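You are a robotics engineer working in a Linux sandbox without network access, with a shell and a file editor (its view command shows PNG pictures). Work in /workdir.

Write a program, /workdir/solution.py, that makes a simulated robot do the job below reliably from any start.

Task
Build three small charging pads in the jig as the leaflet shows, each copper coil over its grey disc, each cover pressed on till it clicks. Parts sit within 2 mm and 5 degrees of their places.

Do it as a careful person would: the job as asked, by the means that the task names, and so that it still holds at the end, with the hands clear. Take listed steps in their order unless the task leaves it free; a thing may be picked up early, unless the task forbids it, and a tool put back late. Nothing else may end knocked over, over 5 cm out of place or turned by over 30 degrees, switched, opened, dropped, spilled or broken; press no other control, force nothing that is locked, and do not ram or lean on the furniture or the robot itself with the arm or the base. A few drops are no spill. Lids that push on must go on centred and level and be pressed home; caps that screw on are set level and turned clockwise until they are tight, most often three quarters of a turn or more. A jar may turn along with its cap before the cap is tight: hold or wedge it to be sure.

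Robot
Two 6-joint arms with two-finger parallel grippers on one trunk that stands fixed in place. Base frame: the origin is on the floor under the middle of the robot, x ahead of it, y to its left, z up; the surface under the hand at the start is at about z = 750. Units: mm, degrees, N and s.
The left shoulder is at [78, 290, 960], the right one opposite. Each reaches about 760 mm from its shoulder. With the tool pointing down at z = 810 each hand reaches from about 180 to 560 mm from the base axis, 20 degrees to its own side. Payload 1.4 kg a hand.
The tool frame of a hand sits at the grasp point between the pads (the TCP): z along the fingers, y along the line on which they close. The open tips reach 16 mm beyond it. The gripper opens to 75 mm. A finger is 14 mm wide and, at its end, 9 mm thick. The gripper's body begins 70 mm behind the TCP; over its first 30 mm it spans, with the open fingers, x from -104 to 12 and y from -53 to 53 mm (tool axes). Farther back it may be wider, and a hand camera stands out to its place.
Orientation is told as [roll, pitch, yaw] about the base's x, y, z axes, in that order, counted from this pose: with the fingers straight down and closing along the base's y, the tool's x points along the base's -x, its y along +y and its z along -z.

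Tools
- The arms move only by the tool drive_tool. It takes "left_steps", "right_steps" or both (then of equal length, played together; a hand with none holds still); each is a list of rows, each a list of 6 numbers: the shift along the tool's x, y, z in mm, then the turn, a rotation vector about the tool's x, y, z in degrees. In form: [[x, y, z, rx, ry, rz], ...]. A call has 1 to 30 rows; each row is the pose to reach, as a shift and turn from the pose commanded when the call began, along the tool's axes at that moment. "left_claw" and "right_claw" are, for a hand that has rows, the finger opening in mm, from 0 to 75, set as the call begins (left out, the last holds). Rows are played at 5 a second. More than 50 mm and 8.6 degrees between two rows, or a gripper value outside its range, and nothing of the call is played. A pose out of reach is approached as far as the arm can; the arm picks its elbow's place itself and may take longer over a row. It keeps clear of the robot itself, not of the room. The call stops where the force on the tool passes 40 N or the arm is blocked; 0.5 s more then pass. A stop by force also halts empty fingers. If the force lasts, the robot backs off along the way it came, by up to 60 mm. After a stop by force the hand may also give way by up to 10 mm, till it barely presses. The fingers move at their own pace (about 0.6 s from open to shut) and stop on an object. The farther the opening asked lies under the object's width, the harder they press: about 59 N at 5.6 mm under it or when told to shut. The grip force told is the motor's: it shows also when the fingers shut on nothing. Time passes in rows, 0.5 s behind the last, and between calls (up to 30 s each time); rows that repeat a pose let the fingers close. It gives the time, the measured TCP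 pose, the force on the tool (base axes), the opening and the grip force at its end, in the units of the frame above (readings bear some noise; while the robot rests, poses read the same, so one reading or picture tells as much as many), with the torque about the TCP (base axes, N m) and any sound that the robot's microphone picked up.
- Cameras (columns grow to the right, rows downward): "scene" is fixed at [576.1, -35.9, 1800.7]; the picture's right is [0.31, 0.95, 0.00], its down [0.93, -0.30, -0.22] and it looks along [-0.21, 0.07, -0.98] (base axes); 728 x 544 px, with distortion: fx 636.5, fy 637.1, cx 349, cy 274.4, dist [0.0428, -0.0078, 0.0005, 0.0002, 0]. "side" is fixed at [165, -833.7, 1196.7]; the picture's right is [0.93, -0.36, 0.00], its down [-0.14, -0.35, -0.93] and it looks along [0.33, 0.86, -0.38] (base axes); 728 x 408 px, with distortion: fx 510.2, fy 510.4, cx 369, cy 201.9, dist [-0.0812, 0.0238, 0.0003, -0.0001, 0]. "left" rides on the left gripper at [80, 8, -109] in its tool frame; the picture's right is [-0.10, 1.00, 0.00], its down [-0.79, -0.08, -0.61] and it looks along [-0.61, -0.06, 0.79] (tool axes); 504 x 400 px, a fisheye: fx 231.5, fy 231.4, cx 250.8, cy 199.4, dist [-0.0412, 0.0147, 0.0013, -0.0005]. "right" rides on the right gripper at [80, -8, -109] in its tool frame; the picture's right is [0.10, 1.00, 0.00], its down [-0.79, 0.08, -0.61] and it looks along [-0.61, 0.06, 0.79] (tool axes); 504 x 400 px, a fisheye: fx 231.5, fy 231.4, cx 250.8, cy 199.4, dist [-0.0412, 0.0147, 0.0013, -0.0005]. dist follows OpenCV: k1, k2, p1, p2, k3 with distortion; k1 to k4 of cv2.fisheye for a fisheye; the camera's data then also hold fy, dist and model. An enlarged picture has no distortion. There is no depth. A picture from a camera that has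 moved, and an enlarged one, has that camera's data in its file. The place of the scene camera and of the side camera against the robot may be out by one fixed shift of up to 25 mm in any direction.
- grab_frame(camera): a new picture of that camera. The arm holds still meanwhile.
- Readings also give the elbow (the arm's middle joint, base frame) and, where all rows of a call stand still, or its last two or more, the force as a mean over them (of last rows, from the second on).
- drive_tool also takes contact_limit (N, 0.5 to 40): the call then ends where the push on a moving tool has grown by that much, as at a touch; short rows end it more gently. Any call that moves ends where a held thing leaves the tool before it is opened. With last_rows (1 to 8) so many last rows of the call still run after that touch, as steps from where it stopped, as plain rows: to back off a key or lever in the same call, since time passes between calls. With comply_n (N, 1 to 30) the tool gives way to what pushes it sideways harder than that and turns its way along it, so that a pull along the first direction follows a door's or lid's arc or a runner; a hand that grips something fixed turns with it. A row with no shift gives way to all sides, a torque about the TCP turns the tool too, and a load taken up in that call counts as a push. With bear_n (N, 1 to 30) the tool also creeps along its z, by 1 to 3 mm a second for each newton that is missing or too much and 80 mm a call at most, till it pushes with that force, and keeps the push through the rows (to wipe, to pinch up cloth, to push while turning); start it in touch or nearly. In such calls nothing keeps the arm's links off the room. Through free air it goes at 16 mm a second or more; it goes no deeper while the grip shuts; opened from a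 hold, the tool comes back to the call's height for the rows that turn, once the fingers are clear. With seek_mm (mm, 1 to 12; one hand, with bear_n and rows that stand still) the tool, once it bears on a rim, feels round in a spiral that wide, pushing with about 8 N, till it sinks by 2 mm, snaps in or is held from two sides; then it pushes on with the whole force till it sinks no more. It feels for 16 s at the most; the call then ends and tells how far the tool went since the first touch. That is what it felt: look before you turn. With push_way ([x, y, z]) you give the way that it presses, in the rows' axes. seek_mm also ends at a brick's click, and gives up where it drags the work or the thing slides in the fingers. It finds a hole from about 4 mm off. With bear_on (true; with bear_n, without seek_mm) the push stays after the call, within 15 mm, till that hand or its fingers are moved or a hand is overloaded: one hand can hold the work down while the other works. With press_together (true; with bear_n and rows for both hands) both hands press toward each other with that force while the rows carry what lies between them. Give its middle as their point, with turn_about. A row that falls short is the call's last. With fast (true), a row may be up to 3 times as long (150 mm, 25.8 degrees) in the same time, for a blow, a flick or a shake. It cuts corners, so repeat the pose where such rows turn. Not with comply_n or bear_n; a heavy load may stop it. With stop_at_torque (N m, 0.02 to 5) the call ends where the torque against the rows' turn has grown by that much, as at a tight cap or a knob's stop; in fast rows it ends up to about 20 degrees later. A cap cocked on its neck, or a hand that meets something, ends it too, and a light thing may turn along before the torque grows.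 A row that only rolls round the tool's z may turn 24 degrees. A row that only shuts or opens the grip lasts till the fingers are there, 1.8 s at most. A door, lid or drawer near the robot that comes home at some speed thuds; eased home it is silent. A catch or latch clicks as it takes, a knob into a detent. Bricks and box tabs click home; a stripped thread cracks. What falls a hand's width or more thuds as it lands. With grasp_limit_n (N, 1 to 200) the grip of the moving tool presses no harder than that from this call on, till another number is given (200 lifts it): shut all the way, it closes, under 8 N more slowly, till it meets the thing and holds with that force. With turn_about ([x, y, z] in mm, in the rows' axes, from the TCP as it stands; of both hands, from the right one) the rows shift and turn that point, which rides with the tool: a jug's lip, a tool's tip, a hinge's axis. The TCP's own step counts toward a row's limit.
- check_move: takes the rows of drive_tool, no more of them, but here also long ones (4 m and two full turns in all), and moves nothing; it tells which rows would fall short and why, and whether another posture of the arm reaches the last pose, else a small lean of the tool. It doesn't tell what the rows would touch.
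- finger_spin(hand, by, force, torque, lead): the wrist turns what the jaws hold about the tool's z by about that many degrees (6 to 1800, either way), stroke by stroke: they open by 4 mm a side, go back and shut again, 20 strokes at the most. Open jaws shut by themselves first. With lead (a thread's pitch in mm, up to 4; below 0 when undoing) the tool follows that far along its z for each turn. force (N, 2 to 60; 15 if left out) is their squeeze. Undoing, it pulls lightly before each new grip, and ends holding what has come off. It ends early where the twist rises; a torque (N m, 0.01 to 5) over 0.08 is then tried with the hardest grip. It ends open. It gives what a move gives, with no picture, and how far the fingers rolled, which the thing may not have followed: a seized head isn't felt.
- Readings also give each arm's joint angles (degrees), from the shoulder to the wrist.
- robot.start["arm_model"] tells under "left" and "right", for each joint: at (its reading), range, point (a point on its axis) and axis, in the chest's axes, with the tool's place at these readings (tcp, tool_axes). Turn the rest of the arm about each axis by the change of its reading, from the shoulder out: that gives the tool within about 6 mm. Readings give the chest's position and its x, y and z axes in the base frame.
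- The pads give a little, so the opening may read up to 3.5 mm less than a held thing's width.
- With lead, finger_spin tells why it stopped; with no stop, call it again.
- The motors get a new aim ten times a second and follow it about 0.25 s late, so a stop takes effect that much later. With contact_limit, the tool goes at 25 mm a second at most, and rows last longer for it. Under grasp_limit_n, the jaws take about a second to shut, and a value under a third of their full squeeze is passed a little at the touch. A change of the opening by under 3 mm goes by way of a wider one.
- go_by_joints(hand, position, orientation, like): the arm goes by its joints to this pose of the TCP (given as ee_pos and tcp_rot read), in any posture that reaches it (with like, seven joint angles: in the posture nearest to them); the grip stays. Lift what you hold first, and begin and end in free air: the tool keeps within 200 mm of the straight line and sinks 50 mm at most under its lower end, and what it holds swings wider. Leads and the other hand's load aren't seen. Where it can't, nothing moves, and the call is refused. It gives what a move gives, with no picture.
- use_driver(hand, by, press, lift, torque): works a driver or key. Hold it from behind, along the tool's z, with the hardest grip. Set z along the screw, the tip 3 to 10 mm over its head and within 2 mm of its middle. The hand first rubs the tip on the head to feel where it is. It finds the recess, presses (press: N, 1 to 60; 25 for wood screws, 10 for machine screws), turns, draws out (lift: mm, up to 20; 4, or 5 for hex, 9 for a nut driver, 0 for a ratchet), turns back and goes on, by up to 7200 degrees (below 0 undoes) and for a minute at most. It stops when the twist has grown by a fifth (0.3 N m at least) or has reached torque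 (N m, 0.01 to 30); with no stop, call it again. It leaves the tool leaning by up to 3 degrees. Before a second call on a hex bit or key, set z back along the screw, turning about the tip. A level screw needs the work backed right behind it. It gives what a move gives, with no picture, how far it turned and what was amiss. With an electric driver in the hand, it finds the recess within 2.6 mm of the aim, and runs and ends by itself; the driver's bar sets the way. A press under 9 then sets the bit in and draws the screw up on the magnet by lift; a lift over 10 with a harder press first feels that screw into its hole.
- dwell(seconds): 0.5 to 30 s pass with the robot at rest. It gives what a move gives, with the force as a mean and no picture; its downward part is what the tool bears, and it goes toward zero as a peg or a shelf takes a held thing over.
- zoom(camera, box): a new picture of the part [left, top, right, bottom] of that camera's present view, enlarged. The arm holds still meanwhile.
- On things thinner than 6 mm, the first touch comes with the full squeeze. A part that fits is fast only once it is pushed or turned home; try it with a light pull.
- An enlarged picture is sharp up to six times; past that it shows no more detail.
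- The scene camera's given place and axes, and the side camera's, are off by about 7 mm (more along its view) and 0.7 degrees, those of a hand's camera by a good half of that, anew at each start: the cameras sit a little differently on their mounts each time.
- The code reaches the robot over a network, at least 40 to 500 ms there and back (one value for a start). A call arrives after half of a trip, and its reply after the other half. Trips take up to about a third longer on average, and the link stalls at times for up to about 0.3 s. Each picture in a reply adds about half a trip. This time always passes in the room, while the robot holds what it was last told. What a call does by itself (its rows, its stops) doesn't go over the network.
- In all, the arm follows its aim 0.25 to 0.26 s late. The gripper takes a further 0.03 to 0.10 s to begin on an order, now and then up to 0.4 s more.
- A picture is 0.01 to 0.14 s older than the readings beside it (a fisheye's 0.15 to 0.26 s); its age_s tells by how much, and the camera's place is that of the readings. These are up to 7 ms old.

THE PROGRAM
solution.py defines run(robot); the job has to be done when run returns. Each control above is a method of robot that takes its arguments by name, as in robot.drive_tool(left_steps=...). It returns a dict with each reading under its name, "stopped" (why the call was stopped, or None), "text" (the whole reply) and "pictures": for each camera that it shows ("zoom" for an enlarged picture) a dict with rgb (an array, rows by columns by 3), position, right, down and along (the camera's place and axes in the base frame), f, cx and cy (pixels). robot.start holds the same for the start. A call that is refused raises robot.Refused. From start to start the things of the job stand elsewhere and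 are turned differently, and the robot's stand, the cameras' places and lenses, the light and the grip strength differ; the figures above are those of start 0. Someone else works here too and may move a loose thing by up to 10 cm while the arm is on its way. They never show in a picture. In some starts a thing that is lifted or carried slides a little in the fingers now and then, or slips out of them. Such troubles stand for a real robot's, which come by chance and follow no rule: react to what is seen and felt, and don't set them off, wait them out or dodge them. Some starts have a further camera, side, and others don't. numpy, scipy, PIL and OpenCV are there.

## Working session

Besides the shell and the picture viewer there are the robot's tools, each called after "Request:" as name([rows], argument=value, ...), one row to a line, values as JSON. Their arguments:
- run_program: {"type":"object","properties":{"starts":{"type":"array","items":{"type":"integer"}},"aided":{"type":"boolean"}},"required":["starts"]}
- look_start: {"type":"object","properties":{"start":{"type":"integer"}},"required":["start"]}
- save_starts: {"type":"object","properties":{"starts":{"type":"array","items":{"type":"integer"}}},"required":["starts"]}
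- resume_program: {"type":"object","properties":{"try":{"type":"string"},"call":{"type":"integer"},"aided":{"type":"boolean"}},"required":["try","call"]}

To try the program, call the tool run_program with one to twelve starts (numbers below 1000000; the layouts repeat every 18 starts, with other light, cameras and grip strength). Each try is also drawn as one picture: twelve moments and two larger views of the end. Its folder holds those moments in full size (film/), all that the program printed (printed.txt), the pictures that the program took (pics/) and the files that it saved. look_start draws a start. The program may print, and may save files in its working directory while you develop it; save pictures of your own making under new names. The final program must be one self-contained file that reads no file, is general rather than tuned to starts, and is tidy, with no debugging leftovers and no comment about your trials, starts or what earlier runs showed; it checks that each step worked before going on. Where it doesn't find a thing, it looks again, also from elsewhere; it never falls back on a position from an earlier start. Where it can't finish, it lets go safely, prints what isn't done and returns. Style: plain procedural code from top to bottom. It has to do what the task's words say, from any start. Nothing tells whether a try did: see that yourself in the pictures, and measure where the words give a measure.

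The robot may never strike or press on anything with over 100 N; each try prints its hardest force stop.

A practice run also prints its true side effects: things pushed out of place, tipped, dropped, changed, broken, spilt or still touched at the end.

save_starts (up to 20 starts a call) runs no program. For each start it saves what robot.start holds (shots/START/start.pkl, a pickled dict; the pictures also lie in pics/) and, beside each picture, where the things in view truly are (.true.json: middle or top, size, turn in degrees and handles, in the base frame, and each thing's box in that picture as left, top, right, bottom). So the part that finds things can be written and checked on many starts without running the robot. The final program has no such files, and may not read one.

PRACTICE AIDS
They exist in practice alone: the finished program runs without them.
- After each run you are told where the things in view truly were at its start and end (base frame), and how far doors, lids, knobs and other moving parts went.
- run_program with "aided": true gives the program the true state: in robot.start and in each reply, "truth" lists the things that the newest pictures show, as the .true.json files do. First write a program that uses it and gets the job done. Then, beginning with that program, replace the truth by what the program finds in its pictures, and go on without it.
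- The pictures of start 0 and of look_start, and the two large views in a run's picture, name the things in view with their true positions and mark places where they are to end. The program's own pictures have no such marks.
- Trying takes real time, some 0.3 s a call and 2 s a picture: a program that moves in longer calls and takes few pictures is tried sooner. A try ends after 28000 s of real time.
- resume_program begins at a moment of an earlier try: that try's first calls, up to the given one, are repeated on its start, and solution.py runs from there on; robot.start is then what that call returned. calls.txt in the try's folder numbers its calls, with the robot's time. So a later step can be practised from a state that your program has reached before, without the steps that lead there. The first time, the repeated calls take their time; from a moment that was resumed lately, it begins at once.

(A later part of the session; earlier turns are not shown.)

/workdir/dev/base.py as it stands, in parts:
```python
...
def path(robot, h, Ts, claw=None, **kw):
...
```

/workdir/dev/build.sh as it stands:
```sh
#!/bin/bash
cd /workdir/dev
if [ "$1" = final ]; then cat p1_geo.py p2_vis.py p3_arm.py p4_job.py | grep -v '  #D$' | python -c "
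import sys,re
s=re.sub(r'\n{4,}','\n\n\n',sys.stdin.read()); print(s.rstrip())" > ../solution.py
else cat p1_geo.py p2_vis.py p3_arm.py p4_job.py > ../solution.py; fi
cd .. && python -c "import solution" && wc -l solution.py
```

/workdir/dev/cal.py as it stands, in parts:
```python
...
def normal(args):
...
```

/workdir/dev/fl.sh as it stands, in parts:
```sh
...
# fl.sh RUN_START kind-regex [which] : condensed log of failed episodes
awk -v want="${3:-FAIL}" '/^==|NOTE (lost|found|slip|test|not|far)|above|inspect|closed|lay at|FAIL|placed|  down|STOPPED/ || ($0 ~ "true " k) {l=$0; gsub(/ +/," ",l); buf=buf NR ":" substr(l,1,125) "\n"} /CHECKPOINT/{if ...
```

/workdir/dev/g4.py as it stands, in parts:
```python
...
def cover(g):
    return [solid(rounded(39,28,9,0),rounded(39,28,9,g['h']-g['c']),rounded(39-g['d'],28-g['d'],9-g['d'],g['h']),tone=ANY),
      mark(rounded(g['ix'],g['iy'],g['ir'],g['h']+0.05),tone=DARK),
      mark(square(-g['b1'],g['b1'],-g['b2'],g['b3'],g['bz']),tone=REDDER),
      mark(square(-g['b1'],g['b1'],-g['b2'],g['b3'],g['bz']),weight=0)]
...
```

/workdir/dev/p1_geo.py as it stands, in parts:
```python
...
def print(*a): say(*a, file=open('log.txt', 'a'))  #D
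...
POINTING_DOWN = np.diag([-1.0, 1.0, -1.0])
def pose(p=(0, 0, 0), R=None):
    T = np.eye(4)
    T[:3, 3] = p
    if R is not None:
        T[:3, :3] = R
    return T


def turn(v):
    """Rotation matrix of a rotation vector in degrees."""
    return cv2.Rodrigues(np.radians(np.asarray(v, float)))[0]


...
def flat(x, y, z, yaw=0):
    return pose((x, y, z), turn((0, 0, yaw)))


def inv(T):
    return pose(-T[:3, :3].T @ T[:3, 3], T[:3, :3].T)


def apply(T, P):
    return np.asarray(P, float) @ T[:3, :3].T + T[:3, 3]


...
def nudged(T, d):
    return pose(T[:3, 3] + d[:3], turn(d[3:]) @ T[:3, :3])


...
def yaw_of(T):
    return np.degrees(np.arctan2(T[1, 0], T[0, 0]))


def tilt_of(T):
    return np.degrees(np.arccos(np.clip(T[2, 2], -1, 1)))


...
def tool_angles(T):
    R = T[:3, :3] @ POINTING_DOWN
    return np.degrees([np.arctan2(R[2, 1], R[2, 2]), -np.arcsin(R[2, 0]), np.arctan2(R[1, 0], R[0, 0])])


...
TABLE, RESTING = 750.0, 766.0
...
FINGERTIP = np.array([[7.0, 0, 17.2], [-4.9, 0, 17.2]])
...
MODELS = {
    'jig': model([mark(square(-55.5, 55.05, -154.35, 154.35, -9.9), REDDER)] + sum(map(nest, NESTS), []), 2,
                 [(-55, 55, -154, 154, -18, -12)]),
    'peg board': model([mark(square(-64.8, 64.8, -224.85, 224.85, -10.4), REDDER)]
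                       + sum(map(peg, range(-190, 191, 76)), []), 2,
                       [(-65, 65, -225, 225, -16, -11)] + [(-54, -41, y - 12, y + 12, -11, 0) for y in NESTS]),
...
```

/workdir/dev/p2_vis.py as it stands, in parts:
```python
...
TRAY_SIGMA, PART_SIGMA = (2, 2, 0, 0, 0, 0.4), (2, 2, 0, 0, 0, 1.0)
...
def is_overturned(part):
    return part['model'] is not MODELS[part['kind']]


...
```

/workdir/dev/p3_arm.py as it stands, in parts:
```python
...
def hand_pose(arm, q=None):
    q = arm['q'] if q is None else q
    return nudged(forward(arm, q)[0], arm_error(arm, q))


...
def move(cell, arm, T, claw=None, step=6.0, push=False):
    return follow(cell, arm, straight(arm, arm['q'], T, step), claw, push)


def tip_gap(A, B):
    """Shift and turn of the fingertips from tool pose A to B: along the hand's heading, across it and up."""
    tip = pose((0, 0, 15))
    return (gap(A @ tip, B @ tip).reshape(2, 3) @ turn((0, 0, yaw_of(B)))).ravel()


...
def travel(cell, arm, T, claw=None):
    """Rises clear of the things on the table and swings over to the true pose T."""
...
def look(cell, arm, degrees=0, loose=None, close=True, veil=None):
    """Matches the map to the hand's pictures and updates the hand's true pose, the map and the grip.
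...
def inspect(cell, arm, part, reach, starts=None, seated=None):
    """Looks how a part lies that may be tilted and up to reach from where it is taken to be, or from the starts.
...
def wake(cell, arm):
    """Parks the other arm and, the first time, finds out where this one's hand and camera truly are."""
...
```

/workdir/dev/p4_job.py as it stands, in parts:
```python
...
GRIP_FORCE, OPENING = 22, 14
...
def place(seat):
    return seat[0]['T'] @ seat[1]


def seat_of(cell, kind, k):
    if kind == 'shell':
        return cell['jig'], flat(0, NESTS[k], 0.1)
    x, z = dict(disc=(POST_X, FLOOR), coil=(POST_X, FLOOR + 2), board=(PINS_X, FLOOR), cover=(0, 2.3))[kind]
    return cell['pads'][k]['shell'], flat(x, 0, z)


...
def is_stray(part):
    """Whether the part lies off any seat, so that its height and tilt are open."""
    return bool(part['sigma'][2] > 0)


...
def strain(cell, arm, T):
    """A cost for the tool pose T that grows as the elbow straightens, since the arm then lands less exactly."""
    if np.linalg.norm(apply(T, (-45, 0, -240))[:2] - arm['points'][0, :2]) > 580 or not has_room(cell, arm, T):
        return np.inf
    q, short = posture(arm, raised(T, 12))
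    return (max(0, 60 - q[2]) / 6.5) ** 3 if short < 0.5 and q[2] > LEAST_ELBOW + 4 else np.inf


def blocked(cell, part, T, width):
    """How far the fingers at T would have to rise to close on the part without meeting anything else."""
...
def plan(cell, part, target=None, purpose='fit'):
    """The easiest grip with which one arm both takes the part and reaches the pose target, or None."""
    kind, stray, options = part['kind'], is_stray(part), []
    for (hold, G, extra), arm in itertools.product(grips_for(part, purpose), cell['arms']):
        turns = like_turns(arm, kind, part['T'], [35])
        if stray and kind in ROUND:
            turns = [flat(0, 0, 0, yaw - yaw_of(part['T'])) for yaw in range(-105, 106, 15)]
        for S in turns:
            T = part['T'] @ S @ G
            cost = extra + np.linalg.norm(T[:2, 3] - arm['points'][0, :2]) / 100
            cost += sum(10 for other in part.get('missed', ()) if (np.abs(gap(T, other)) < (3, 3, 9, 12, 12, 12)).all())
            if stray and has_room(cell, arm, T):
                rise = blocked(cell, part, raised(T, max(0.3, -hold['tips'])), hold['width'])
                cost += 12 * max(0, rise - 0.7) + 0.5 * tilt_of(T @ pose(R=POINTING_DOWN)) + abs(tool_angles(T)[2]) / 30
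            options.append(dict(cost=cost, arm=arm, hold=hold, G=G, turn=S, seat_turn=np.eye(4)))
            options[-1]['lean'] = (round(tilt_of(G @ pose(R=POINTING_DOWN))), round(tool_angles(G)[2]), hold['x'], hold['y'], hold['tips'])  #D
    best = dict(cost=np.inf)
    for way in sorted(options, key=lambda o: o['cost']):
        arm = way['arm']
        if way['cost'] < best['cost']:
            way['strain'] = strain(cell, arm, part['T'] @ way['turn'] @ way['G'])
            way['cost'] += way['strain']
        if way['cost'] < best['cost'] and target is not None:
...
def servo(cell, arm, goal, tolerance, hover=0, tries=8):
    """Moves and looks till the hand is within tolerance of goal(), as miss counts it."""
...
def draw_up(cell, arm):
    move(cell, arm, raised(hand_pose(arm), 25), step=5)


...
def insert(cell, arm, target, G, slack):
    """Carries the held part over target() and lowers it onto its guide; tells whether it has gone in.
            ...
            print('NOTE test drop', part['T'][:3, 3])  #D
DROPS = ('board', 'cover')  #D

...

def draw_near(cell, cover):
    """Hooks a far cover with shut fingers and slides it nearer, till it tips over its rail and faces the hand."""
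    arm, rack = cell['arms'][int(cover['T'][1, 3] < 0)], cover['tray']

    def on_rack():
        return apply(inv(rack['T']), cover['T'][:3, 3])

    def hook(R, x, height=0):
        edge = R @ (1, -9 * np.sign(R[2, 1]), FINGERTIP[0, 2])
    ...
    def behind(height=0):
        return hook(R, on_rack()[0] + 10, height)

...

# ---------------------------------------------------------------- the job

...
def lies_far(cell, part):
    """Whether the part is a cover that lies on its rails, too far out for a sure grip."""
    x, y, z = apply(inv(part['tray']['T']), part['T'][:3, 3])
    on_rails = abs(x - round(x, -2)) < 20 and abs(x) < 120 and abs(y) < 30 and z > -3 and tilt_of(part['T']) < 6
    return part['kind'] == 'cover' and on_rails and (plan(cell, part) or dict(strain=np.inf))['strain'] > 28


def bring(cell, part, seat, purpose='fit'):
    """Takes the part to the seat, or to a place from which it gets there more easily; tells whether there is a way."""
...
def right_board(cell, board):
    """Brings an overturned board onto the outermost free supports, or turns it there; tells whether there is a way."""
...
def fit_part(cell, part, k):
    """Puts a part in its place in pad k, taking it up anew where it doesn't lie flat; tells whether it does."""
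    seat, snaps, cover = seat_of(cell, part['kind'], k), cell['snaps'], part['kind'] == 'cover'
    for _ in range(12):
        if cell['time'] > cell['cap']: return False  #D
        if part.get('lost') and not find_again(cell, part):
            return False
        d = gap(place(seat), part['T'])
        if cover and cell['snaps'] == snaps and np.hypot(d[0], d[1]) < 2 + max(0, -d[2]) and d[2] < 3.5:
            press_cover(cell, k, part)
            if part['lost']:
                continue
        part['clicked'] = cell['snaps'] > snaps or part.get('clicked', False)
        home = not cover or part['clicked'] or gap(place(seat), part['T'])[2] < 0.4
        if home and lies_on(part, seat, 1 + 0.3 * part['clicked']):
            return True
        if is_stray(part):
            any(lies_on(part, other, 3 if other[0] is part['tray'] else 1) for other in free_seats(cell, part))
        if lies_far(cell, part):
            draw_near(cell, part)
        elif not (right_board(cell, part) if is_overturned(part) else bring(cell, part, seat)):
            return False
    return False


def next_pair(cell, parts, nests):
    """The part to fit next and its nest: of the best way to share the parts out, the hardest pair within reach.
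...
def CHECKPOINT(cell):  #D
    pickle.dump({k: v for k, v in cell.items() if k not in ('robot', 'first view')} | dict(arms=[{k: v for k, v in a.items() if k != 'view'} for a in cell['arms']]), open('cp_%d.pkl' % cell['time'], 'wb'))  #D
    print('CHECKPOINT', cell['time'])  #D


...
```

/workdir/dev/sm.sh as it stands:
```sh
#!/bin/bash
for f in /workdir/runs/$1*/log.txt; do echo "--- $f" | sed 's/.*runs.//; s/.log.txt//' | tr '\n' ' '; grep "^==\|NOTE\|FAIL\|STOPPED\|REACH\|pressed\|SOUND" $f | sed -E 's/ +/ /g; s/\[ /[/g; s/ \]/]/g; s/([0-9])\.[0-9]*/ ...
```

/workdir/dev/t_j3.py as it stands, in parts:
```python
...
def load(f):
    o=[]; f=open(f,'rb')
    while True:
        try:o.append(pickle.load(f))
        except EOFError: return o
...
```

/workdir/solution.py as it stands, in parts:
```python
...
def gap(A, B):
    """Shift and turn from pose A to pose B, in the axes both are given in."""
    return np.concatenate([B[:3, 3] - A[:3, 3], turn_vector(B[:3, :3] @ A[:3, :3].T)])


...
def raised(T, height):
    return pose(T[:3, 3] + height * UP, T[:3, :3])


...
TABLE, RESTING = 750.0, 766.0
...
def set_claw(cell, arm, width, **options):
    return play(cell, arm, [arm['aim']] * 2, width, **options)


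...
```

```bash
cd /workdir; cp dev/p4_job.py dev/p4_035.txt; cat dev/ed.py; cat > /tmp/e1.py <<'EOF'
p='/workdir/dev/p4_job.py'; s=open(p).read()
def sub(a,b):
    global s
    assert s.count(a)==1,(s.count(a),a); s=s.replace(a,b)
def between(a,b,new):
    global s
    i=s.index(a); j=s.index(b,i); s=s[:i]+new+s[j:]

sub("""            T = part['T'] @ S @ G
            cost = extra +""","""            T, rise = part['T'] @ S @ G, 0
            cost = extra +""")
sub("options.append(dict(cost=cost, arm=arm, hold=hold, G=G, turn=S, seat_turn=np.eye(4)))",
    "options.append(dict(cost=cost, rise=rise, arm=arm, hold=hold, G=G, turn=S, seat_turn=np.eye(4)))")

between("def draw_near(cell, cover):","# ---------------------------------------------------------------- the job",'''def reach_behind(cell, arm, cover, behind):
    """Lowers the shut fingers to behind(), next to a cover; tells whether they are there."""
    stray = is_stray(cover)
    return (travel(cell, arm, behind(45), 0)
            and look(cell, arm, 4, (cover, (3, 3, stray, 2 * stray, 2 * stray, 3)), close=False) and cover['match'] > 0.28
            and move(cell, arm, behind(16), step=12) and look(cell, arm, 1.5)
            and servo(cell, arm, behind, (2.5, 3, 1.3, 3, 3, 4)))


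def draw_near(cell, cover):
    """Hooks a far cover and slides it nearer till it tips over its rail toward the hand; tells whether it can."""
    arm, rack = cell['arms'][int(cover['T'][1, 3] < 0)], cover['tray']
    cover.update(T=flat(*cover['T'][:2, 3], rack['T'][2, 3], yaw_of(cover['T'])), sigma=np.array(PART_SIGMA))

    def on_rack():
        return apply(inv(rack['T']), cover['T'][:3, 3])

    def hook(R, x, height=0):
        edge = R @ (1, -9 * np.sign(R[2, 1]), FINGERTIP[0, 2])
        return rack['T'] @ pose((x + 31, on_rack()[1], 3.2 + height) - edge, R)

    leans = [(roll, turn((0, -roll, 0)) @ turn((0, 0, skew)) @ POINTING_DOWN)
             for roll in (20, 25, 30, 35) for skew in (90, -90)]
    cost, R = min(((roll + strain(cell, arm, hook(R, on_rack()[0] + 10)), R) for roll, R in leans), key=lambda o: o[0])
    print('== slide', cover['T'][:3, 3], tool_angles(pose(R=R)), cost, cell['time'])  #D
    if not (cost < np.inf and wake(cell, arm)):
        return False
    if reach_behind(cell, arm, cover, lambda height=0: hook(R, on_rack()[0] + 10, height)):
        start = on_rack()[0]
        end = round(start, -2) - 24
        for x in np.linspace(start + 10, end, 4)[1:]:
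            move(cell, arm, hook(R, x), step=2.5)
            print('  pulled', tip_gap(hand_pose(arm), hook(R, x)), arm['force'])  #D
        cover['T'] = nudged(cover['T'], np.r_[(end - start) * rack['T'][:3, 0], 0, 0, 0])
        move(cell, arm, hook(R, end + 12, 14), step=3)
    draw_up(cell, arm)
    tipped = [nudged(cover['T'], np.r_[0, 0, -a / 7, -a * rack['T'][:3, 1]]) for a in (0, 13, 17, 21)]
    inspect(cell, arm, cover, 14, tipped)
    print('  slid', cover['T'][:3, 3], on_rack(), yaw_of(cover['T']), tilt_of(cover['T']))  #D
    return True


def push_free(cell, cover):
    """Pushes a hemmed-in cover lengthwise with shut fingers till one end stands free; tells whether it can."""
    arm, options = cell['arms'][int(cover['T'][1, 3] < 0)], []

    def level():
        return flat(*cover['T'][:2, 3], TABLE, yaw_of(cover['T']))

    def tips_at(base, x, y, height, skew):
        return base @ pose((x, y, height + FINGERTIP[0, 2]), turn((0, 0, skew)) @ POINTING_DOWN)

    for s, distance in itertools.product((1, -1), (24, 48, 60)):
        onward = plan(cell, dict(cover, T=nudged(cover['T'], np.r_[s * distance * level()[:3, 0], 0, 0, 0])))
        stops = s * np.arange(-61, distance - 48, 12)
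        for y, skew in itertools.product(range(-12, 13, 6), range(0, 360, 90)) if onward and onward['rise'] < 2 else ():
            height = 3.5 + max(blocked(cell, cover, tips_at(level(), x, y, 0, skew), -OPENING / 2) for x in stops)
            if TABLE + height < apply(cover['T'], (-39 * s, y, 7))[2]:
                ends = [tips_at(level(), x, y, height, skew) for x in stops[[0, -1]]]
                cost = onward['cost'] + distance / 6 + 2 * height + abs(y) / 3 + abs(tool_angles(ends[0])[2]) / 30
                options.append((cost + max(strain(cell, arm, T) for T in ends), stops, y, height, skew))
    cost, stops, y, height, skew = min(options, key=lambda o: o[0], default=(np.inf, [], 0, 0, 0))
    print('== push', cover['T'][:3, 3], 'tilt %.0f yaw %.0f' % (tilt_of(cover['T']), yaw_of(cover['T'])), stops, y, '%.1f' % height, skew, '%.0f' % cost, cell['time'])  #D
    if not (cost < np.inf and wake(cell, arm)):
        return False
    if reach_behind(cell, arm, cover, lambda above=0: tips_at(level(), stops[0], y, height + above, skew)):
        for x in stops[1:]:
            T = tips_at(level(), x, y, height, skew)
            went = move(cell, arm, T, step=2.5)
            print('  pushed', tip_gap(hand_pose(arm), T), arm['force'])  #D
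            if not went or np.hypot(*tip_gap(hand_pose(arm), T)[:2]) > 9:
                break
        move(cell, arm, tips_at(level(), x + 0.15 * stops[0], y, height + 8, skew), step=3)
        cover['T'] = nudged(cover['T'], np.r_[(x - stops[1]) * level()[:3, 0], 0, 0, 0])
    draw_up(cell, arm)
    cover['lost'] = True
    return True


''')

sub("""    on_rails = abs(x - round(x, -2)) < 20 and abs(x) < 120 and abs(y) < 30 and z > -3 and tilt_of(part['T']) < 6
    return part['kind'] == 'cover' and on_rails and (plan(cell, part) or dict(strain=np.inf))['strain'] > 28
""","""    on_rails = abs(x - round(x, -2)) < 28 and abs(x) < 128 and abs(y) < 30 and abs(z) < 12 and tilt_of(part['T']) < 8
    return part['kind'] == 'cover' and on_rails and (plan(cell, part) or dict(strain=np.inf))['strain'] > 28


def is_hemmed_in(cell, part):
    \"\"\"Whether the part is a stray cover that leaves the fingers no room beside it.\"\"\"
    way = part['kind'] == 'cover' and is_stray(part) and plan(cell, part)
    return bool(way) and way['rise'] > (0.7 if len(part.get('missed', ())) > 1 else 2)
""")

sub("""    seat, snaps, cover = seat_of(cell, part['kind'], k), cell['snaps'], part['kind'] == 'cover'
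    for _ in range(12):""","""    seat, snaps, cover = seat_of(cell, part['kind'], k), cell['snaps'], part['kind'] == 'cover'
    looked_again = False
    for _ in range(12):""")
sub("""        if lies_far(cell, part):
            draw_near(cell, part)
        elif not (right_board(cell, part) if is_overturned(part) else bring(cell, part, seat)):
            return False
""","""        if not (lies_far(cell, part) and draw_near(cell, part) or is_hemmed_in(cell, part) and push_free(cell, part)
                or (right_board(cell, part) if is_overturned(part) else bring(cell, part, seat))):
            print('NOTE no way')  #D
            if looked_again:
                return False
            looked_again = part['lost'] = True
""")
sub("DROPS = ('board', 'cover')  #D","DROPS = ()  #D")
open(p,'w').write(s)
EOF
python /tmp/e1.py; cat dev/x4.py | head -50; ls runs/036_start120/*.pkl | grep -v look | head -30
```

```text
def sub(f,a,b):
    f='/workdir/dev/'+f; s=open(f).read(); assert s.count(a)>=1,(f,a); open(f,'w').write(s.replace(a,b))
def between(f,a,b,new):
    f='/workdir/dev/'+f; s=open(f).read(); i=s.index(a); j=s.index(b,i+1) if b else len(s); open(f,'w').write(s[:i]+new+s[j:])



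def regain(cell, part, target):
    for attempt in range(6):
        if part.get('lost') and not find_again(cell, part):
            print('NOTE not found')
            return None
        if is_stray(part):
            any(lies_on(part, other, 3 if other[0] is part['tray'] else 1) for other in free_seats(cell, part))
        if lies_far(cell, part):
            draw_near(cell, part)
            continue
        way = plan(cell, part, target)
        if not way or way['cost'] > 33:
            ways = [w for w in [way] + [plan(cell, part, place(s), rough=s[0] is part['tray']) for s in free_seats(cell, part) if part['kind'] in ('shell', 'cover')] if w]
            way = min(ways, key=lambda w: w['cost'], default=None)
        if not way:
            print('NOTE no plan')
            return None
        print('==', part['kind'], part['T'][:3, 3], 'tilt %.0f yaw %.0f' % (tilt_of(part['T']), yaw_of(part['T'])), way['arm']['name'], way['lean'], '%.0f' % way['cost'], cell['time'])
        wake(cell, way['arm'])
        if pick(cell, part, way):
            say(part['kind'], 'regained at attempt', attempt)
            return way
        if not part.get('lost'):
            inspect(cell, way['arm'], part, 10)


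def run(robot):
    cell = dict(robot=robot, arms=[make_arm(robot.start, name) for name in ('left', 'right')], pads=[{}, {}, {}], snaps=0, loud=True, cap=1e9, shift=1e3)
    take_readings(cell, robot.start)
    map_table(cell)
    for arm in cell['arms'][::-1]:
        wake(cell, arm)
    rng = np.random.default_rng(int(abs(cell['jig']['T'][0, 3]) * 1000))
    for kind, i, count in TESTS:
        part = sorted([b for b in cell['bodies'] if b['kind'] == kind and b['stocked']], key=lambda b: b['T'][0, 3] * (kind in ('shell', 'cover')))[i]
        origin = part['T']
        slot = min(free_seats(cell, part), key=lambda s: np.linalg.norm((place(s) - origin)[:2, 3]))
        k = int(np.argmin([abs(place(seat_of(cell, 'shell', k))[1, 3] - origin[1, 3]) for k in range(3)]))
        target = place(seat_of(cell, 'shell', k)) @ flat(dict(board=PINS_X, disc=POST_X, coil=POST_X).get(kind, 0), 0, 3)
        way = regain(cell, part, target)
        for n in range(count):
            if not way:
                break
            arm = way['arm']
            f = rng.uniform(0, 0.75) * (rng.random() < 0.8)
            A = origin @ min(like_turns(arm, kind, origin, [35]), key=lambda S: abs(gap(origin @ S, target)[5]))
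            T = nudged(A, gap(A, target) * f + np.r_[rng.normal(0, 4, 2), 0, 0, 0, 0])
runs/036_start120/cp_1034.pkl
runs/036_start120/cp_1179.pkl
runs/036_start120/cp_1304.pkl
runs/036_start120/cp_1419.pkl
runs/036_start120/cp_177.pkl
runs/036_start120/cp_2190.pkl
runs/036_start120/cp_244.pkl
runs/036_start120/cp_3086.pkl
runs/036_start120/cp_328.pkl
runs/036_start120/cp_408.pkl
runs/036_start120/cp_483.pkl
runs/036_start120/cp_534.pkl
runs/036_start120/cp_596.pkl
runs/036_start120/cp_666.pkl
runs/036_start120/cp_728.pkl
runs/036_start120/cp_876.pkl
runs/036_start120/follows.pkl
runs/036_start120/lost1080.pkl
runs/036_start120/lost1224.pkl
runs/036_start120/lost1346.pkl
runs/036_start120/lost1468.pkl
runs/036_start120/lost792.pkl
runs/036_start120/lost929.pkl
runs/036_start120/lost93.pkl
runs/036_start120/moves.pkl
runs/036_start120/top.pkl
```

```bash
cd /workdir; cat > dev/t_push.py <<'EOF'
exec(open('/workdir/dev/t_rep.py').read())
import time as tt
def wake(*a): return False
for f in ('120/cp_2190','112/cp_2934','113/cp_2275','113/cp_2998','123/cp_2395'):
    cell=pickle.load(open('/workdir/runs/036_start%s.pkl'%f,'rb'))
    for b in cell['bodies']: b['model']=MODELS[b['kind']]
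    for c in [b for b in cell['bodies'] if b['kind']=='cover' and is_stray(b)]:
        t=tt.time(); w=plan(cell,c); print(f,c['T'][:3,3],'jig',cell['jig']['T'][:2,3],'rise',w and w['rise'],lies_far(cell,c),is_hemmed_in(cell,c)); push_free(cell,c); print('  %.1f s'%(tt.time()-t))
EOF
python dev/t_push.py
```

```text
120/cp_2190 [373.66  12.3  774.33] jig [371.27  47.3 ] rise 4.940140587965448 False True
== push [373.66  12.3  774.33] tilt 6 yaw 9 [-61 -49 -37 -25 -13  -1] -12 9.5 0 40 2190.3
  10.9 s
112/cp_2934 [303.92  53.27 767.85] jig [317.05  -9.67] rise 12.144516696980691 False True
== push [303.92  53.27 767.85] tilt 18 yaw -8 [61 49 37 25 13  1] -6 9.5 0 53 2934.5
  10.3 s
113/cp_2275 [ 375.27 -105.91  768.37] jig [358.75 -71.65] rise 2.093856985887487 False True
== push [ 375.27 -105.91  768.37] tilt 19 yaw 9 [-61 -49 -37 -25] -6 9.5 0 48 2275.4
  8.1 s
113/cp_2998 [ 375.59 -106.2   768.18] jig [358.75 -71.65] rise 1.9389682201911684 False True
== push [ 375.59 -106.2   768.18] tilt 19 yaw 9 [-61 -49 -37 -25] -6 9.5 0 48 2998.8
  7.2 s
113/cp_2998 [ 554.07 -353.7   756.47] jig [358.75 -71.65] rise 4.71196538274603 False True
== push [ 554.07 -353.7   756.47] tilt 1 yaw 99 [-61 -49 -37 -25 -13  -1] 0 8.5 0 36 2998.8
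  6.5 s
123/cp_2395 [361.69 -15.73 767.94] jig [361.52 -83.11] rise 22.775856918876617 False True
== push [361.69 -15.73 767.94] tilt 20 yaw -0 [ 61  49  37  25  13   1 -11] -12 13.0 90 59 2395.8
  8.0 s
```

```bash
cd /workdir; python - <<'EOF'
import sys; sys.path.insert(0,'dev')
from ed import *
sub('p4_job.py',"""                cost = onward['cost'] + distance / 6 + 2 * height + abs(y) / 3 + abs(tool_angles(ends[0])[2]) / 30
                options.append((cost + max(strain(cell, arm, T) for T in ends), stops, y, height, skew))
""","""                cost = onward['cost'] + 15 * onward['rise'] + distance / 8 + 2 * height + abs(y) / 3
                cost += abs(tool_angles(ends[0])[2]) / 30 + max(strain(cell, arm, T) for T in ends)
                options.append((cost, stops, y, height, skew))
""")
EOF
cat > dev/x7.py <<'EOF'



def TEST_DROP(cell, arm, target):
    part, rng = arm['holds'], cell.setdefault('rng', np.random.default_rng(int(abs(cell['jig']['T'][0, 3]) * 1000)))
    if part.get('episodes'):
        e = part['episodes'].pop(0)
        here = hand_pose(arm) @ arm['grip']
        if e:
            S = place(seat_of(cell, 'cover', 1)) @ flat(rng.normal(0, 9), e * rng.uniform(33, 46), 0, rng.normal(0, 5))
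            S = min((S, S @ flat(0, 0, 0, 180)), key=lambda A: abs(gap(A, target)[5]))
        else:
            S = part['tray']['T'] @ flat(-50 + rng.normal(0, 1.5), rng.uniform(-22, 22), 0, 90 + rng.normal(0, 2))
            S = min((S, S @ flat(0, 0, 0, 180)), key=lambda A: strain(cell, arm, raised(A, 20) @ inv(arm['grip'])))
        T = flat(*S[:2, 3], RESTING + (24 if e else 12), yaw_of(S)) @ inv(arm['grip'])
        travel(cell, arm, raised(T, 25))
        if arm['holds']:
            look(cell, arm, 4)
            move(cell, arm, T)
        if arm['holds']:
            part.update(T=hand_pose(arm) @ arm['grip'], lost=True)
            arm['holds'] = None
            set_claw(cell, arm, arm['width'] + 8)
            draw_up(cell, arm)
            print('NOTE test drop', e, part['T'][:3, 3])


def build(cell):
    cell['cap'] = 2100
    for arm in cell['arms'][::-1]:
        wake(cell, arm)
    for kind, nests in (('shell', [0, 1, 2]), ('disc', [1]), ('coil', [1]), ('board', [1])):
        parts = [b for b in cell['bodies'] if b['kind'] == kind]
        while nests:
            i, k = next_pair(cell, parts, nests)
            part = parts.pop(i)
            nests.remove(k)
            if fit_part(cell, part, k):
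                cell['pads'][k][kind] = part
                if kind == 'shell':
                    part['nest'] = place(seat_of(cell, kind, k))
            CHECKPOINT(cell)
    covers = sorted([b for b in cell['bodies'] if b['kind'] == 'cover'], key=lambda b: b['T'][0, 3])
    covers[1]['episodes'] = [-1, 0, 1]
    for part, k in zip([covers[0], covers[2], covers[1]], (0, 2, 1)):
        if fit_part(cell, part, k) or fit_part(cell, part, k):
            cell['pads'][k]['cover'] = part
        else:
            print('FAIL', k)
        CHECKPOINT(cell)
EOF
dev/build.sh; cat dev/x7.py >> solution.py; python -c "import solution"
```

```text
1916 solution.py
```

Request:
run_program(starts=[127,146,147,148,149,158], aided=true)

```text
start 127: the program ran to its end; ended at 1172 s after 569 calls; force stops 0; side effects: none; picture: runs/039_start127/film.png
truly, at the start (base frame, mm): bottom shell middle [389.0, 327.0, 771.0], turned -6.0 degrees; ferrite disc middle [588.0, 194.0, 767.0], turned -90.0 degrees; copper coil middle [586.0, -34.0, 767.0], turned -90.0 degrees; circuit board middle [510.0, 105.0, 768.0], turned -90.0 degrees; bottom shell middle [488.0, 317.0, 771.0], turned -6.0 degrees; ferrite disc middle [587.0, 118.0, 767.0], turned -90.0 degrees; copper coil middle [585.0, -110.0, 767.0], turned -90.0 degrees; circuit board middle [509.0, 5.0, 768.0], turned -90.0 degrees; bottom shell middle [588.0, 307.0, 771.0], turned -6.0 degrees; ferrite disc middle [586.0, 42.0, 767.0], turned -90.0 degrees; copper coil middle [585.0, -186.0, 767.0], turned -90.0 degrees; circuit board middle [508.0, -95.0, 768.0], turned -90.0 degrees; top cover middle [411.0, -331.0, 771.0], turned 8.0 degrees; top cover middle [510.0, -316.0, 771.0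], turned 8.0 degrees; top cover middle [609.0, -302.0, 771.0], turned 8.0 degrees; shell board middle [489.0, 323.0, 758.0], turned -96.0 degrees
truly, at the end (base frame, mm): bottom shell middle [400.0, -110.0, 773.0], turned -90.0 degrees; ferrite disc middle [417.0, -10.0, 773.0], turned -78.0 degrees; copper coil middle [586.0, -34.0, 767.0], turned -90.0 degrees; circuit board middle [382.0, -9.0, 774.0], turned -90.0 degrees; bottom shell middle [400.0, -10.0, 773.0], turned -90.0 degrees; ferrite disc middle [587.0, 118.0, 767.0], turned -90.0 degrees; copper coil middle [585.0, -110.0, 767.0], turned -90.0 degrees; circuit board middle [509.0, 5.0, 768.0], turned -90.0 degrees; bottom shell middle [400.0, 90.0, 773.0], turned -90.0 degrees; ferrite disc middle [586.0, 42.0, 767.0], turned -90.0 degrees; copper coil middle [417.0, -10.0, 775.0], turned -101.0 degrees; circuit board middle [508.0, -95.0, 768.0], turned -90.0 degrees; top cover middle [406.0, 90.0, 776.0], turned 90.0 degrees; top cover middle [406.0, -10.0, 776.0], turned 90.0 degrees; top cover middle [406.0, -110.0, 776.0], turned 90.0 degrees; post cap middle [375.0, 445.0, 757.0], turned -90.0 degrees
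[2, 5, 2] 3 1172.3

start 146: the program ran to its end; ended at 2152 s after 1020 calls; force stops 0; side effects: none; picture: runs/039_start146/film.png
truly, at the start (base frame, mm): bottom shell middle [405.0, 317.0, 771.0], turned 3.0 degrees; ferrite disc middle [578.0, 193.0, 767.0], turned -90.0 degrees; copper coil middle [579.0, -35.0, 767.0], turned -90.0 degrees; circuit board middle [501.0, 103.0, 768.0], turned -90.0 degrees; bottom shell middle [505.0, 322.0, 771.0], turned 3.0 degrees; ferrite disc middle [578.0, 117.0, 767.0], turned -90.0 degrees; copper coil middle [579.0, -111.0, 767.0], turned -90.0 degrees; circuit board middle [501.0, 3.0, 768.0], turned -90.0 degrees; bottom shell middle [605.0, 327.0, 771.0], turned 3.0 degrees; ferrite disc middle [578.0, 41.0, 767.0], turned -90.0 degrees; copper coil middle [579.0, -187.0, 767.0], turned -90.0 degrees; circuit board middle [502.0, -97.0, 768.0], turned -90.0 degrees; top cover middle [399.0, -314.0, 771.0], turned 3.0 degrees; top cover middle [498.0, -308.0, 771.0], turned 3.0 degrees; top cover middle [598.0, -303.0, 771.0], turned 3.0 degrees; post cap middle [375.0, 445.0, 757.0], turned -90.0 degrees
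truly, at the end (base frame, mm): bottom shell middle [400.0, -110.0, 773.0], turned -90.0 degrees; ferrite disc middle [416.0, -10.0, 773.0], turned -78.0 degrees; copper coil middle [578.0, -35.0, 767.0], turned -90.0 degrees; circuit board middle [501.0, 103.0, 768.0], turned -90.0 degrees; bottom shell middle [400.0, -10.0, 773.0], turned -90.0 degrees; ferrite disc middle [578.0, 117.0, 767.0], turned -90.0 degrees; copper coil middle [579.0, -111.0, 767.0], turned -90.0 degrees; circuit board middle [501.0, 3.0, 768.0], turned -90.0 degrees; bottom shell middle [400.0, 90.0, 773.0], turned -90.0 degrees; ferrite disc middle [578.0, 41.0, 767.0], turned -90.0 degrees; copper coil middle [416.0, -10.0, 775.0], turned -100.0 degrees; circuit board middle [382.0, -10.0, 774.0], turned -90.0 degrees; top cover middle [406.0, 90.0, 776.0], turned 90.0 degrees; top cover middle [406.0, 25.0, 772.0], turned -90.0 degrees; top cover middle [406.0, -110.0, 776.0], turned 90.0 degrees; post cap middle [375.0, 445.0, 757.0], turned -90.0 degrees
[2, 4, 2] 2 2152.1

start 147: the program ran to its end; ended at 1433 s after 744 calls; force stops 0; side effects: none; picture: runs/039_start147/film.png
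truly, at the start (base frame, mm): bottom shell middle [383.0, 365.0, 771.0], turned 5.0 degrees; ferrite disc middle [587.0, 216.0, 767.0], turned -89.0 degrees; copper coil middle [591.0, -12.0, 767.0], turned -89.0 degrees; circuit board middle [512.0, 125.0, 768.0], turned -89.0 degrees; bottom shell middle [482.0, 374.0, 771.0], turned 5.0 degrees; ferrite disc middle [588.0, 140.0, 767.0], turned -89.0 degrees; copper coil middle [592.0, -88.0, 767.0], turned -89.0 degrees; circuit board middle [513.0, 25.0, 768.0], turned -89.0 degrees; bottom shell middle [582.0, 382.0, 771.0], turned 5.0 degrees; ferrite disc middle [590.0, 64.0, 767.0], turned -89.0 degrees; copper coil middle [593.0, -164.0, 767.0], turned -89.0 degrees; circuit board middle [515.0, -75.0, 768.0], turned -89.0 degrees; top cover middle [461.0, -283.0, 771.0], turned 3.0 degrees; top cover middle [561.0, -279.0, 771.0], turned 3.0 degrees; top cover middle [660.0, -274.0, 771.0], turned 3.0 degrees; shell board middle [482.0, 380.0, 758.0], turned -85.0 degrees
truly, at the end (base frame, mm): bottom shell middle [399.0, -71.0, 777.0], turned -94.0 degrees; ferrite disc middle [417.0, 40.0, 773.0], turned -53.0 degrees; copper coil middle [591.0, -12.0, 767.0], turned -89.0 degrees; circuit board middle [382.0, 40.0, 774.0], turned -90.0 degrees; bottom shell middle [400.0, 140.0, 773.0], turned -90.0 degrees; ferrite disc middle [588.0, 140.0, 767.0], turned -89.0 degrees; copper coil middle [592.0, -88.0, 767.0], turned -89.0 degrees; circuit board middle [513.0, 25.0, 768.0], turned -89.0 degrees; bottom shell middle [400.0, 40.0, 773.0], turned -90.0 degrees; ferrite disc middle [590.0, 64.0, 767.0], turned -89.0 degrees; copper coil middle [417.0, 40.0, 775.0], turned -76.0 degrees;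 circuit board middle [515.0, -75.0, 768.0], turned -89.0 degrees; top cover middle [406.0, 140.0, 776.0], turned 90.0 degrees; top cover middle [406.0, 40.0, 776.0], turned -90.0 degrees; top cover middle [405.0, -71.0, 780.0], turned 86.0 degrees; post cap middle [375.0, 495.0, 757.0], turned -90.0 degrees
[2, 5, 2] 3 1433.1

start 148: the program ran to its end; ended at 1105 s after 517 calls; force stops 0; side effects: none; picture: runs/039_start148/film.png
truly, at the start (base frame, mm): bottom shell middle [299.0, 305.0, 771.0], turned -3.0 degrees; ferrite disc middle [493.0, 192.0, 767.0], turned -89.0 degrees; copper coil middle [495.0, -36.0, 767.0], turned -89.0 degrees; circuit board middle [417.0, 101.0, 768.0], turned -89.0 degrees; bottom shell middle [399.0, 300.0, 771.0], turned -3.0 degrees; ferrite disc middle [494.0, 116.0, 767.0], turned -89.0 degrees; copper coil middle [496.0, -112.0, 767.0], turned -89.0 degrees; circuit board middle [418.0, 1.0, 768.0], turned -89.0 degrees; bottom shell middle [499.0, 295.0, 771.0], turned -3.0 degrees; ferrite disc middle [494.0, 40.0, 767.0], turned -89.0 degrees; copper coil middle [497.0, -188.0, 767.0], turned -89.0 degrees; circuit board middle [419.0, -99.0, 768.0], turned -89.0 degrees; top cover middle [264.0, -307.0, 771.0], turned -1.0 degrees; top cover middle [364.0, -308.0, 771.0], turned -1.0 degrees; top cover middle [464.0, -309.0, 771.0], turned -1.0 degrees; cover board middle [364.0, -308.0, 758.0], turned -91.0 degrees
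truly, at the end (base frame, mm): bottom shell middle [300.0, -110.0, 773.0], turned -90.0 degrees; ferrite disc middle [316.0, -10.0, 773.0], turned -75.0 degrees; copper coil middle [495.0, -36.0, 767.0], turned -89.0 degrees; circuit board middle [281.0, -10.0, 774.0], turned -90.0 degrees; bottom shell middle [300.0, 90.0, 773.0], turned -90.0 degrees; ferrite disc middle [494.0, 116.0, 767.0], turned -89.0 degrees; copper coil middle [496.0, -112.0, 767.0], turned -89.0 degrees; circuit board middle [418.0, 1.0, 768.0], turned -89.0 degrees; bottom shell middle [300.0, -10.0, 773.0], turned -90.0 degrees; ferrite disc middle [494.0, 40.0, 767.0], turned -89.0 degrees; copper coil middle [316.0, -10.0, 775.0], turned -98.0 degrees; circuit board middle [419.0, -99.0, 768.0], turned -89.0 degrees; top cover middle [306.0, 90.0, 776.0], turned -89.0 degrees; top cover middle [230.0, 34.0, 766.0], turned -103.0 degrees; top cover middle [306.0, -110.0, 776.0], turned -91.0 degrees; post cap middle [275.0, 445.0, 757.0], turned -90.0 degrees
[2, 4, 2] 2 1104.8

start 149: the program ran to its end; ended at 2139 s after 1120 calls; force stops 0; side effects: none; picture: runs/039_start149/film.png
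truly, at the start (base frame, mm): bottom shell middle [356.0, 268.0, 771.0], turned -1.0 degrees; ferrite disc middle [540.0, 145.0, 767.0], turned -90.0 degrees; copper coil middle [540.0, -83.0, 767.0], turned -90.0 degrees; circuit board middle [463.0, 55.0, 768.0], turned -90.0 degrees; bottom shell middle [456.0, 265.0, 771.0], turned -1.0 degrees; ferrite disc middle [540.0, 69.0, 767.0], turned -90.0 degrees; copper coil middle [540.0, -159.0, 767.0], turned -90.0 degrees; circuit board middle [463.0, -45.0, 768.0], turned -90.0 degrees; bottom shell middle [556.0, 263.0, 771.0], turned -1.0 degrees; ferrite disc middle [540.0, -7.0, 767.0], turned -90.0 degrees; copper coil middle [540.0, -235.0, 767.0], turned -90.0 degrees; circuit board middle [463.0, -145.0, 768.0], turned -90.0 degrees; top cover middle [404.0, -374.0, 771.0], turned 1.0 degrees; top cover middle [504.0, -372.0, 771.0], turned 1.0 degrees; top cover middle [604.0, -370.0, 771.0], turned 1.0 degrees; shell board middle [456.0, 272.0, 758.0], turned -91.0 degrees
truly, at the end (base frame, mm): bottom shell middle [350.0, -163.0, 775.0], turned -92.0 degrees; ferrite disc middle [325.0, -17.0, 773.0], turned 107.0 degrees; copper coil middle [540.0, -83.0, 767.0], turned -90.0 degrees; circuit board middle [463.0, 55.0, 768.0], turned -90.0 degrees; bottom shell middle [341.0, -17.0, 773.0], turned 90.0 degrees; ferrite disc middle [540.0, 69.0, 767.0], turned -90.0 degrees; copper coil middle [540.0, -159.0, 767.0], turned -90.0 degrees; circuit board middle [463.0, -45.0, 768.0], turned -90.0 degrees; bottom shell middle [350.0, 40.0, 773.0], turned -90.0 degrees; ferrite disc middle [540.0, -7.0, 767.0], turned -90.0 degrees; copper coil middle [325.0, -16.0, 775.0], turned 79.0 degrees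; circuit board middle [359.0, -16.0, 775.0], turned 90.0 degrees; top cover middle [356.0, 40.0, 776.0], turned -90.0 degrees; top cover middle [377.0, -119.0, 778.0], turned 77.0 degrees; top cover middle [356.0, -163.0, 778.0], turned 88.0 degrees; post cap middle [325.0, 395.0, 757.0], turned -90.0 degrees
[2, 4, 2] 2 2139.1

start 158: the program ran to its end; ended at 2149 s after 894 calls; force stops 0; side effects: none; picture: runs/039_start158/film.png
truly, at the start (base frame, mm): bottom shell middle [343.0, 361.0, 771.0], turned -7.0 degrees; ferrite disc middle [526.0, 228.0, 767.0], turned -89.0 degrees; copper coil middle [530.0, 0.0, 767.0], turned -89.0 degrees; circuit board middle [451.0, 137.0, 768.0], turned -89.0 degrees; bottom shell middle [442.0, 349.0, 771.0], turned -7.0 degrees; ferrite disc middle [528.0, 152.0, 767.0], turned -89.0 degrees; copper coil middle [532.0, -76.0, 767.0], turned -89.0 degrees; circuit board middle [453.0, 37.0, 768.0], turned -89.0 degrees; bottom shell middle [542.0, 337.0, 771.0], turned -7.0 degrees; ferrite disc middle [529.0, 76.0, 767.0], turned -89.0 degrees; copper coil middle [533.0, -152.0, 767.0], turned -89.0 degrees; circuit board middle [454.0, -63.0, 768.0], turned -89.0 degrees; top cover middle [428.0, -263.0, 771.0], turned 0.0 degrees; top cover middle [528.0, -263.0, 771.0], turned 0.0 degrees; top cover middle [628.0, -264.0, 771.0], turned 0.0 degrees; shell board middle [443.0, 356.0, 758.0], turned -97.0 degrees
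truly, at the end (base frame, mm): bottom shell middle [350.0, -60.0, 773.0], turned -90.0 degrees; ferrite disc middle [366.0, 41.0, 773.0], turned -81.0 degrees; copper coil middle [530.0, 0.0, 767.0], turned -89.0 degrees; circuit board middle [331.0, 40.0, 774.0], turned -90.0 degrees; bottom shell middle [350.0, 140.0, 773.0], turned -89.0 degrees; ferrite disc middle [528.0, 152.0, 767.0], turned -89.0 degrees; copper coil middle [532.0, -76.0, 767.0], turned -89.0 degrees; circuit board middle [453.0, 37.0, 768.0], turned -89.0 degrees; bottom shell middle [350.0, 40.0, 773.0], turned -90.0 degrees; ferrite disc middle [529.0, 76.0, 767.0], turned -89.0 degrees; copper coil middle [366.0, 41.0, 775.0], turned -107.0 degrees; circuit board middle [454.0, -63.0, 768.0], turned -90.0 degrees; top cover middle [356.0, 140.0, 776.0], turned -90.0 degrees; top cover middle [368.0, 77.0, 773.0], turned 81.0 degrees; top cover middle [356.0, -60.0, 776.0], turned -90.0 degrees; post cap middle [325.0, 495.0, 757.0], turned -90.0 degrees
[2, 4, 2] 2 2148.8
```

```bash
cd /workdir; ls runs | tail -14; dev/sm.sh 039 | sed -E 's/\{(found|lost)[^}]*\} //g' | cut -c1-900
```

```text
037_start128
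037_start129
037_start130
037_start131
037_start132
037_start133
037_start134
037_start135
039_start127
039_start146
039_start147
039_start148
039_start149
039_start158
039_start127 she@47 she@104 she@168 she@227 dis@292 coi@354 boa@428 cov@504 ! sli@590 sli@623 cov@656 ! cov@720 {test drop -1 [406 -49 788]} pus@789 cov@874 {test drop 0 [466 -306 777]} pus@954 cov@1010 {test drop 1 [414 31 790]} cov@1088 ! 
039_start146 she@39 she@104 she@171 she@220 dis@275 coi@341 boa@494 cov@589 ! P12 sli@707 sli@749 cov@778 ! cov@843 {test drop -1 [370 -50 790]} pus@912 cov@983 cov@1052 cov@1120 {test drop 0 [425 -303 776]} pus@1212 cov@1275 {test drop 1 [378 22 788]} pus@1341 pus@1413 pus@1478 pus@1545 pus@1607 pus@1671 pus@1734 pus@1822 pus@1910 pus@1999 pus@2083 {FAIL 1} 
039_start147 she@38 she@93 she@156 she@204 dis@272 coi@331 boa@401 cov@468 g! sli@545 sli@580 cov@607 ! P12 cov@698 {test drop -1 [390 -0 789]} cov@779 cov@837 cov@900 {test drop 0 [479 -280 774]} pus@980 cov@1051 {test drop 1 [362 75 791]} pus@1127 pus@1192 cov@1260 cov@1338 ! 
039_start148 she@45 she@106 she@166 dis@223 coi@278 boa@358 cov@429 ! P12 cov@544 ! P12 cov@636 {test drop -1 [303 -50 790]} cov@702 {test drop 0 [309 -292 776]} pus@785 cov@846 {test drop 1 [297 37 790]} pus@913 {STOPPED stopped in row 21 (left hand): the ar} {no way} {no way} {no way} {no way} {FAIL 1} 
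039_start149 she@38 she@95 she@156 she@230 dis@285 coi@350 boa@436 cov@504 ! sli@561 ~sli@597 cov@630 ! cov@697 {test drop -1 [376 -70 790]} pus@762 pus@842 pus@925 pus@1013 pus@1100 pus@1189 pus@1271 pus@1356 pus@1438 pus@1522 cov@1604 P12 ~P28 pus@1772 cov@1772 g{test drop 0 [454 -354 765]} cov@1927 ~~~~~~~~pus@2011 cov@2070 ~~~~~~~~~~g{test drop 1 [347 -3 784]} {FAIL 1} 
039_start158 she@47 she@115 she@179 dis@252 coi@336 boa@419 cov@504 ~~~~~~! sli@638 cov@676 ! cov@745 {test drop -1 [354 1 789]} cov@830 {test drop 0 [490 -39 773]} cov@926 {test drop 1 [358 80 784]} pus@1017 pus@1120 pus@1226 pus@1334 pus@1438 pus@1545 pus@1653 pus@1755 pus@1856 pus@1961 pus@2062 {FAIL 1} 
```

```bash
cd /workdir; for s in 146 147 148 149 158; do echo "--- $s"; awk '/test drop/{p=1} p&&/test drop|== push|== cover|pushed|true top cover|true bottom|NOTE found|STOPPED|no way|closed/{print}' runs/039_start$s/log.txt | sed -E 's/ +/ /g; s/\[ /[/g; s/ \]/]/g; s/([0-9])\.[0-9]*/\1/g; s/^ //; s/true top cover/T/; s/true bottom shell/SH/; s/NOTE //' | awk '/^pushed/{gsub(/[\[\]]/,""); printf "(%s,%s,%s)",$2,$3,$4; n=1; next} {if(n)print ""; n=0; print substr($0,1,95)}' > /tmp/l$s.txt; done; grep -n "test drop 1" /tmp/l146.txt | head -1; awk '/test drop 1/{p=1} p' /tmp/l146.txt | head -30; echo 158; awk '/test drop 1/{p=1} p' /tmp/l158.txt | head -16;  echo 148; awk '/test drop 1/{p=1} p' /tmp/l148.txt | head -16; echo 149; head -24 /tmp/l149.txt
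```

```text
--- 146
--- 147
--- 148
--- 149
--- 158
31:test drop 1 [378 22 788]
test drop 1 [378 22 788]
T [396, 25, 773] yaw -88 tilt 17
found [377 21 768] yaw 3 tilt 16
== push [377 21 768] tilt 16 yaw 3 [-61 -49 -37 -25 -13 -1 11] 12 13 270 -55 1341
(-0,-0,-0)(-0,-8,-0)(-1,-19,-0)
T [406, 27, 773] yaw -85 tilt 19
found [387 22 767] yaw -176 tilt 18
== push [387 22 767] tilt 18 yaw -176 [61 49 37 25 13 1] -12 13 90 -54 1413
(1,0,-1)(-0,-9,-1)
found [387 22 767] yaw -176 tilt 18
== push [387 22 767] tilt 18 yaw -176 [61 49 37 25 13 1] -12 13 90 -54 1478
(-0,0,-0)(-1,-10,-1)
found [387 22 767] yaw -176 tilt 18
== push [387 22 767] tilt 18 yaw -176 [61 49 37 25 13 1] -12 13 90 -55 1545
(-1,0,-0)(-2,-10,-0)
T [406, 26, 773] yaw -84 tilt 19
found [387 21 767] yaw -175 tilt 19
== push [387 21 767] tilt 19 yaw -175 [61 49 37 25 13 1] -12 13 90 -47 1607
(-0,0,-0)(-1,-9,-0)
found [387 22 767] yaw -176 tilt 19
== push [387 22 767] tilt 19 yaw -176 [61 49 37 25 13 1] -12 13 90 -52 1671
(0,0,-0)(-1,-10,-0)
T [405, 27, 772] yaw -87 tilt 19
found [385 23 767] yaw -178 tilt 19
== push [385 23 767] tilt 19 yaw -178 [61 49 37 25 13 1] -12 9 180 -61 1734
T [405, 27, 773] yaw -87 tilt 18
found [385 22 767] yaw -179 tilt 19
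== push [385 22 767] tilt 19 yaw -179 [61 49 37 25 13 1] -12 9 180 -59 1822
found [385 22 767] yaw -179 tilt 19
== push [385 22 767] tilt 19 yaw -179 [61 49 37 25 13 1] -12 9 180 -57 1910
158
test drop 1 [358 80 784]
T [366, 77, 773] yaw 83 tilt 19
found [361 80 768] yaw -8 tilt 19
== push [361 80 768] tilt 19 yaw -8 [-61 -49 -37 -25 -13 -1] 12 9 0 -1 1017
T [366, 78, 774] yaw 83 tilt 23
T [367, 78, 774] yaw 82 tilt 23
T [368, 78, 774] yaw 82 tilt 23
T [368, 78, 774] yaw 81 tilt 22
T [368, 77, 773] yaw 81 tilt 19
found [363 80 767] yaw -9 tilt 19
== push [363 80 767] tilt 19 yaw -9 [-61 -49 -37 -25 -13 -1] 12 13 90 -20 1120
T [356, 140, 776] yaw -90 tilt 1
found [363 81 768] yaw -9 tilt 19
== push [363 81 768] tilt 19 yaw -9 [-61 -49 -37 -25 -13 -1] 12 13 90 -23 1226
found [363 81 768] yaw -9 tilt 19
== push [363 81 768] tilt 19 yaw -9 [-61 -49 -37 -25 -13 -1] 12 13 90 -22 1334
148
test drop 1 [297 37 790]
T [304, 34, 780] yaw -89 tilt 4
found [298 37 774] yaw 0 tilt 4
== push [298 37 774] tilt 4 yaw 0 [61 49 37 25 13 1 -11] 6 9 0 -229 913
(1,-0,0)(1,-0,-0)(0,-0,0)(0,-0,-0)(0,0,-0)(0,0,-0)
STOPPED stopped in row 21 (left hand): the arm was blocked (arm near the robot's body); the com
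T [230, 34, 766] yaw -103 tilt 20
found [226 38 761] yaw 166 tilt 20
no way
found [227 38 761] yaw 166 tilt 20
no way
no way
found [227 38 761] yaw 166 tilt 20
no way
149
test drop -1 [376 -70 790]
T [368, -96, 773] yaw -75 tilt 19
found [376 -70 768] yaw -165 tilt 19
== push [376 -70 768] tilt 19 yaw -165 [61 49 37 25] 0 9 90 -57 762
SH [350, -159, 775] yaw -90 tilt 5
T [356, -159, 778] yaw 90 tilt 6
SH [350, -159, 775] yaw -90 tilt 7
T [356, -159, 778] yaw 90 tilt 7
SH [350, -159, 776] yaw -90 tilt 10
T [356, -159, 779] yaw 90 tilt 10
SH [350, -159, 777] yaw -90 tilt 12
T [356, -158, 780] yaw 90 tilt 12
SH [350, -159, 778] yaw -90 tilt 15
T [356, -158, 781] yaw 90 tilt 15
SH [350, -158, 779] yaw -90 tilt 19
T [356, -157, 782] yaw 90 tilt 19
SH [350, -159, 780] yaw -91 tilt 20
T [356, -158, 783] yaw 89 tilt 20
SH [350, -159, 780] yaw -91 tilt 21
T [356, -158, 783] yaw 89 tilt 21
found [376 -70 768] yaw -165 tilt 19
== push [376 -70 768] tilt 19 yaw -165 [61 49 37 25] 0 9 90 -57 842
SH [350, -160, 773] yaw -90 tilt 1
T [356, -160, 776] yaw 90 tilt 1
```

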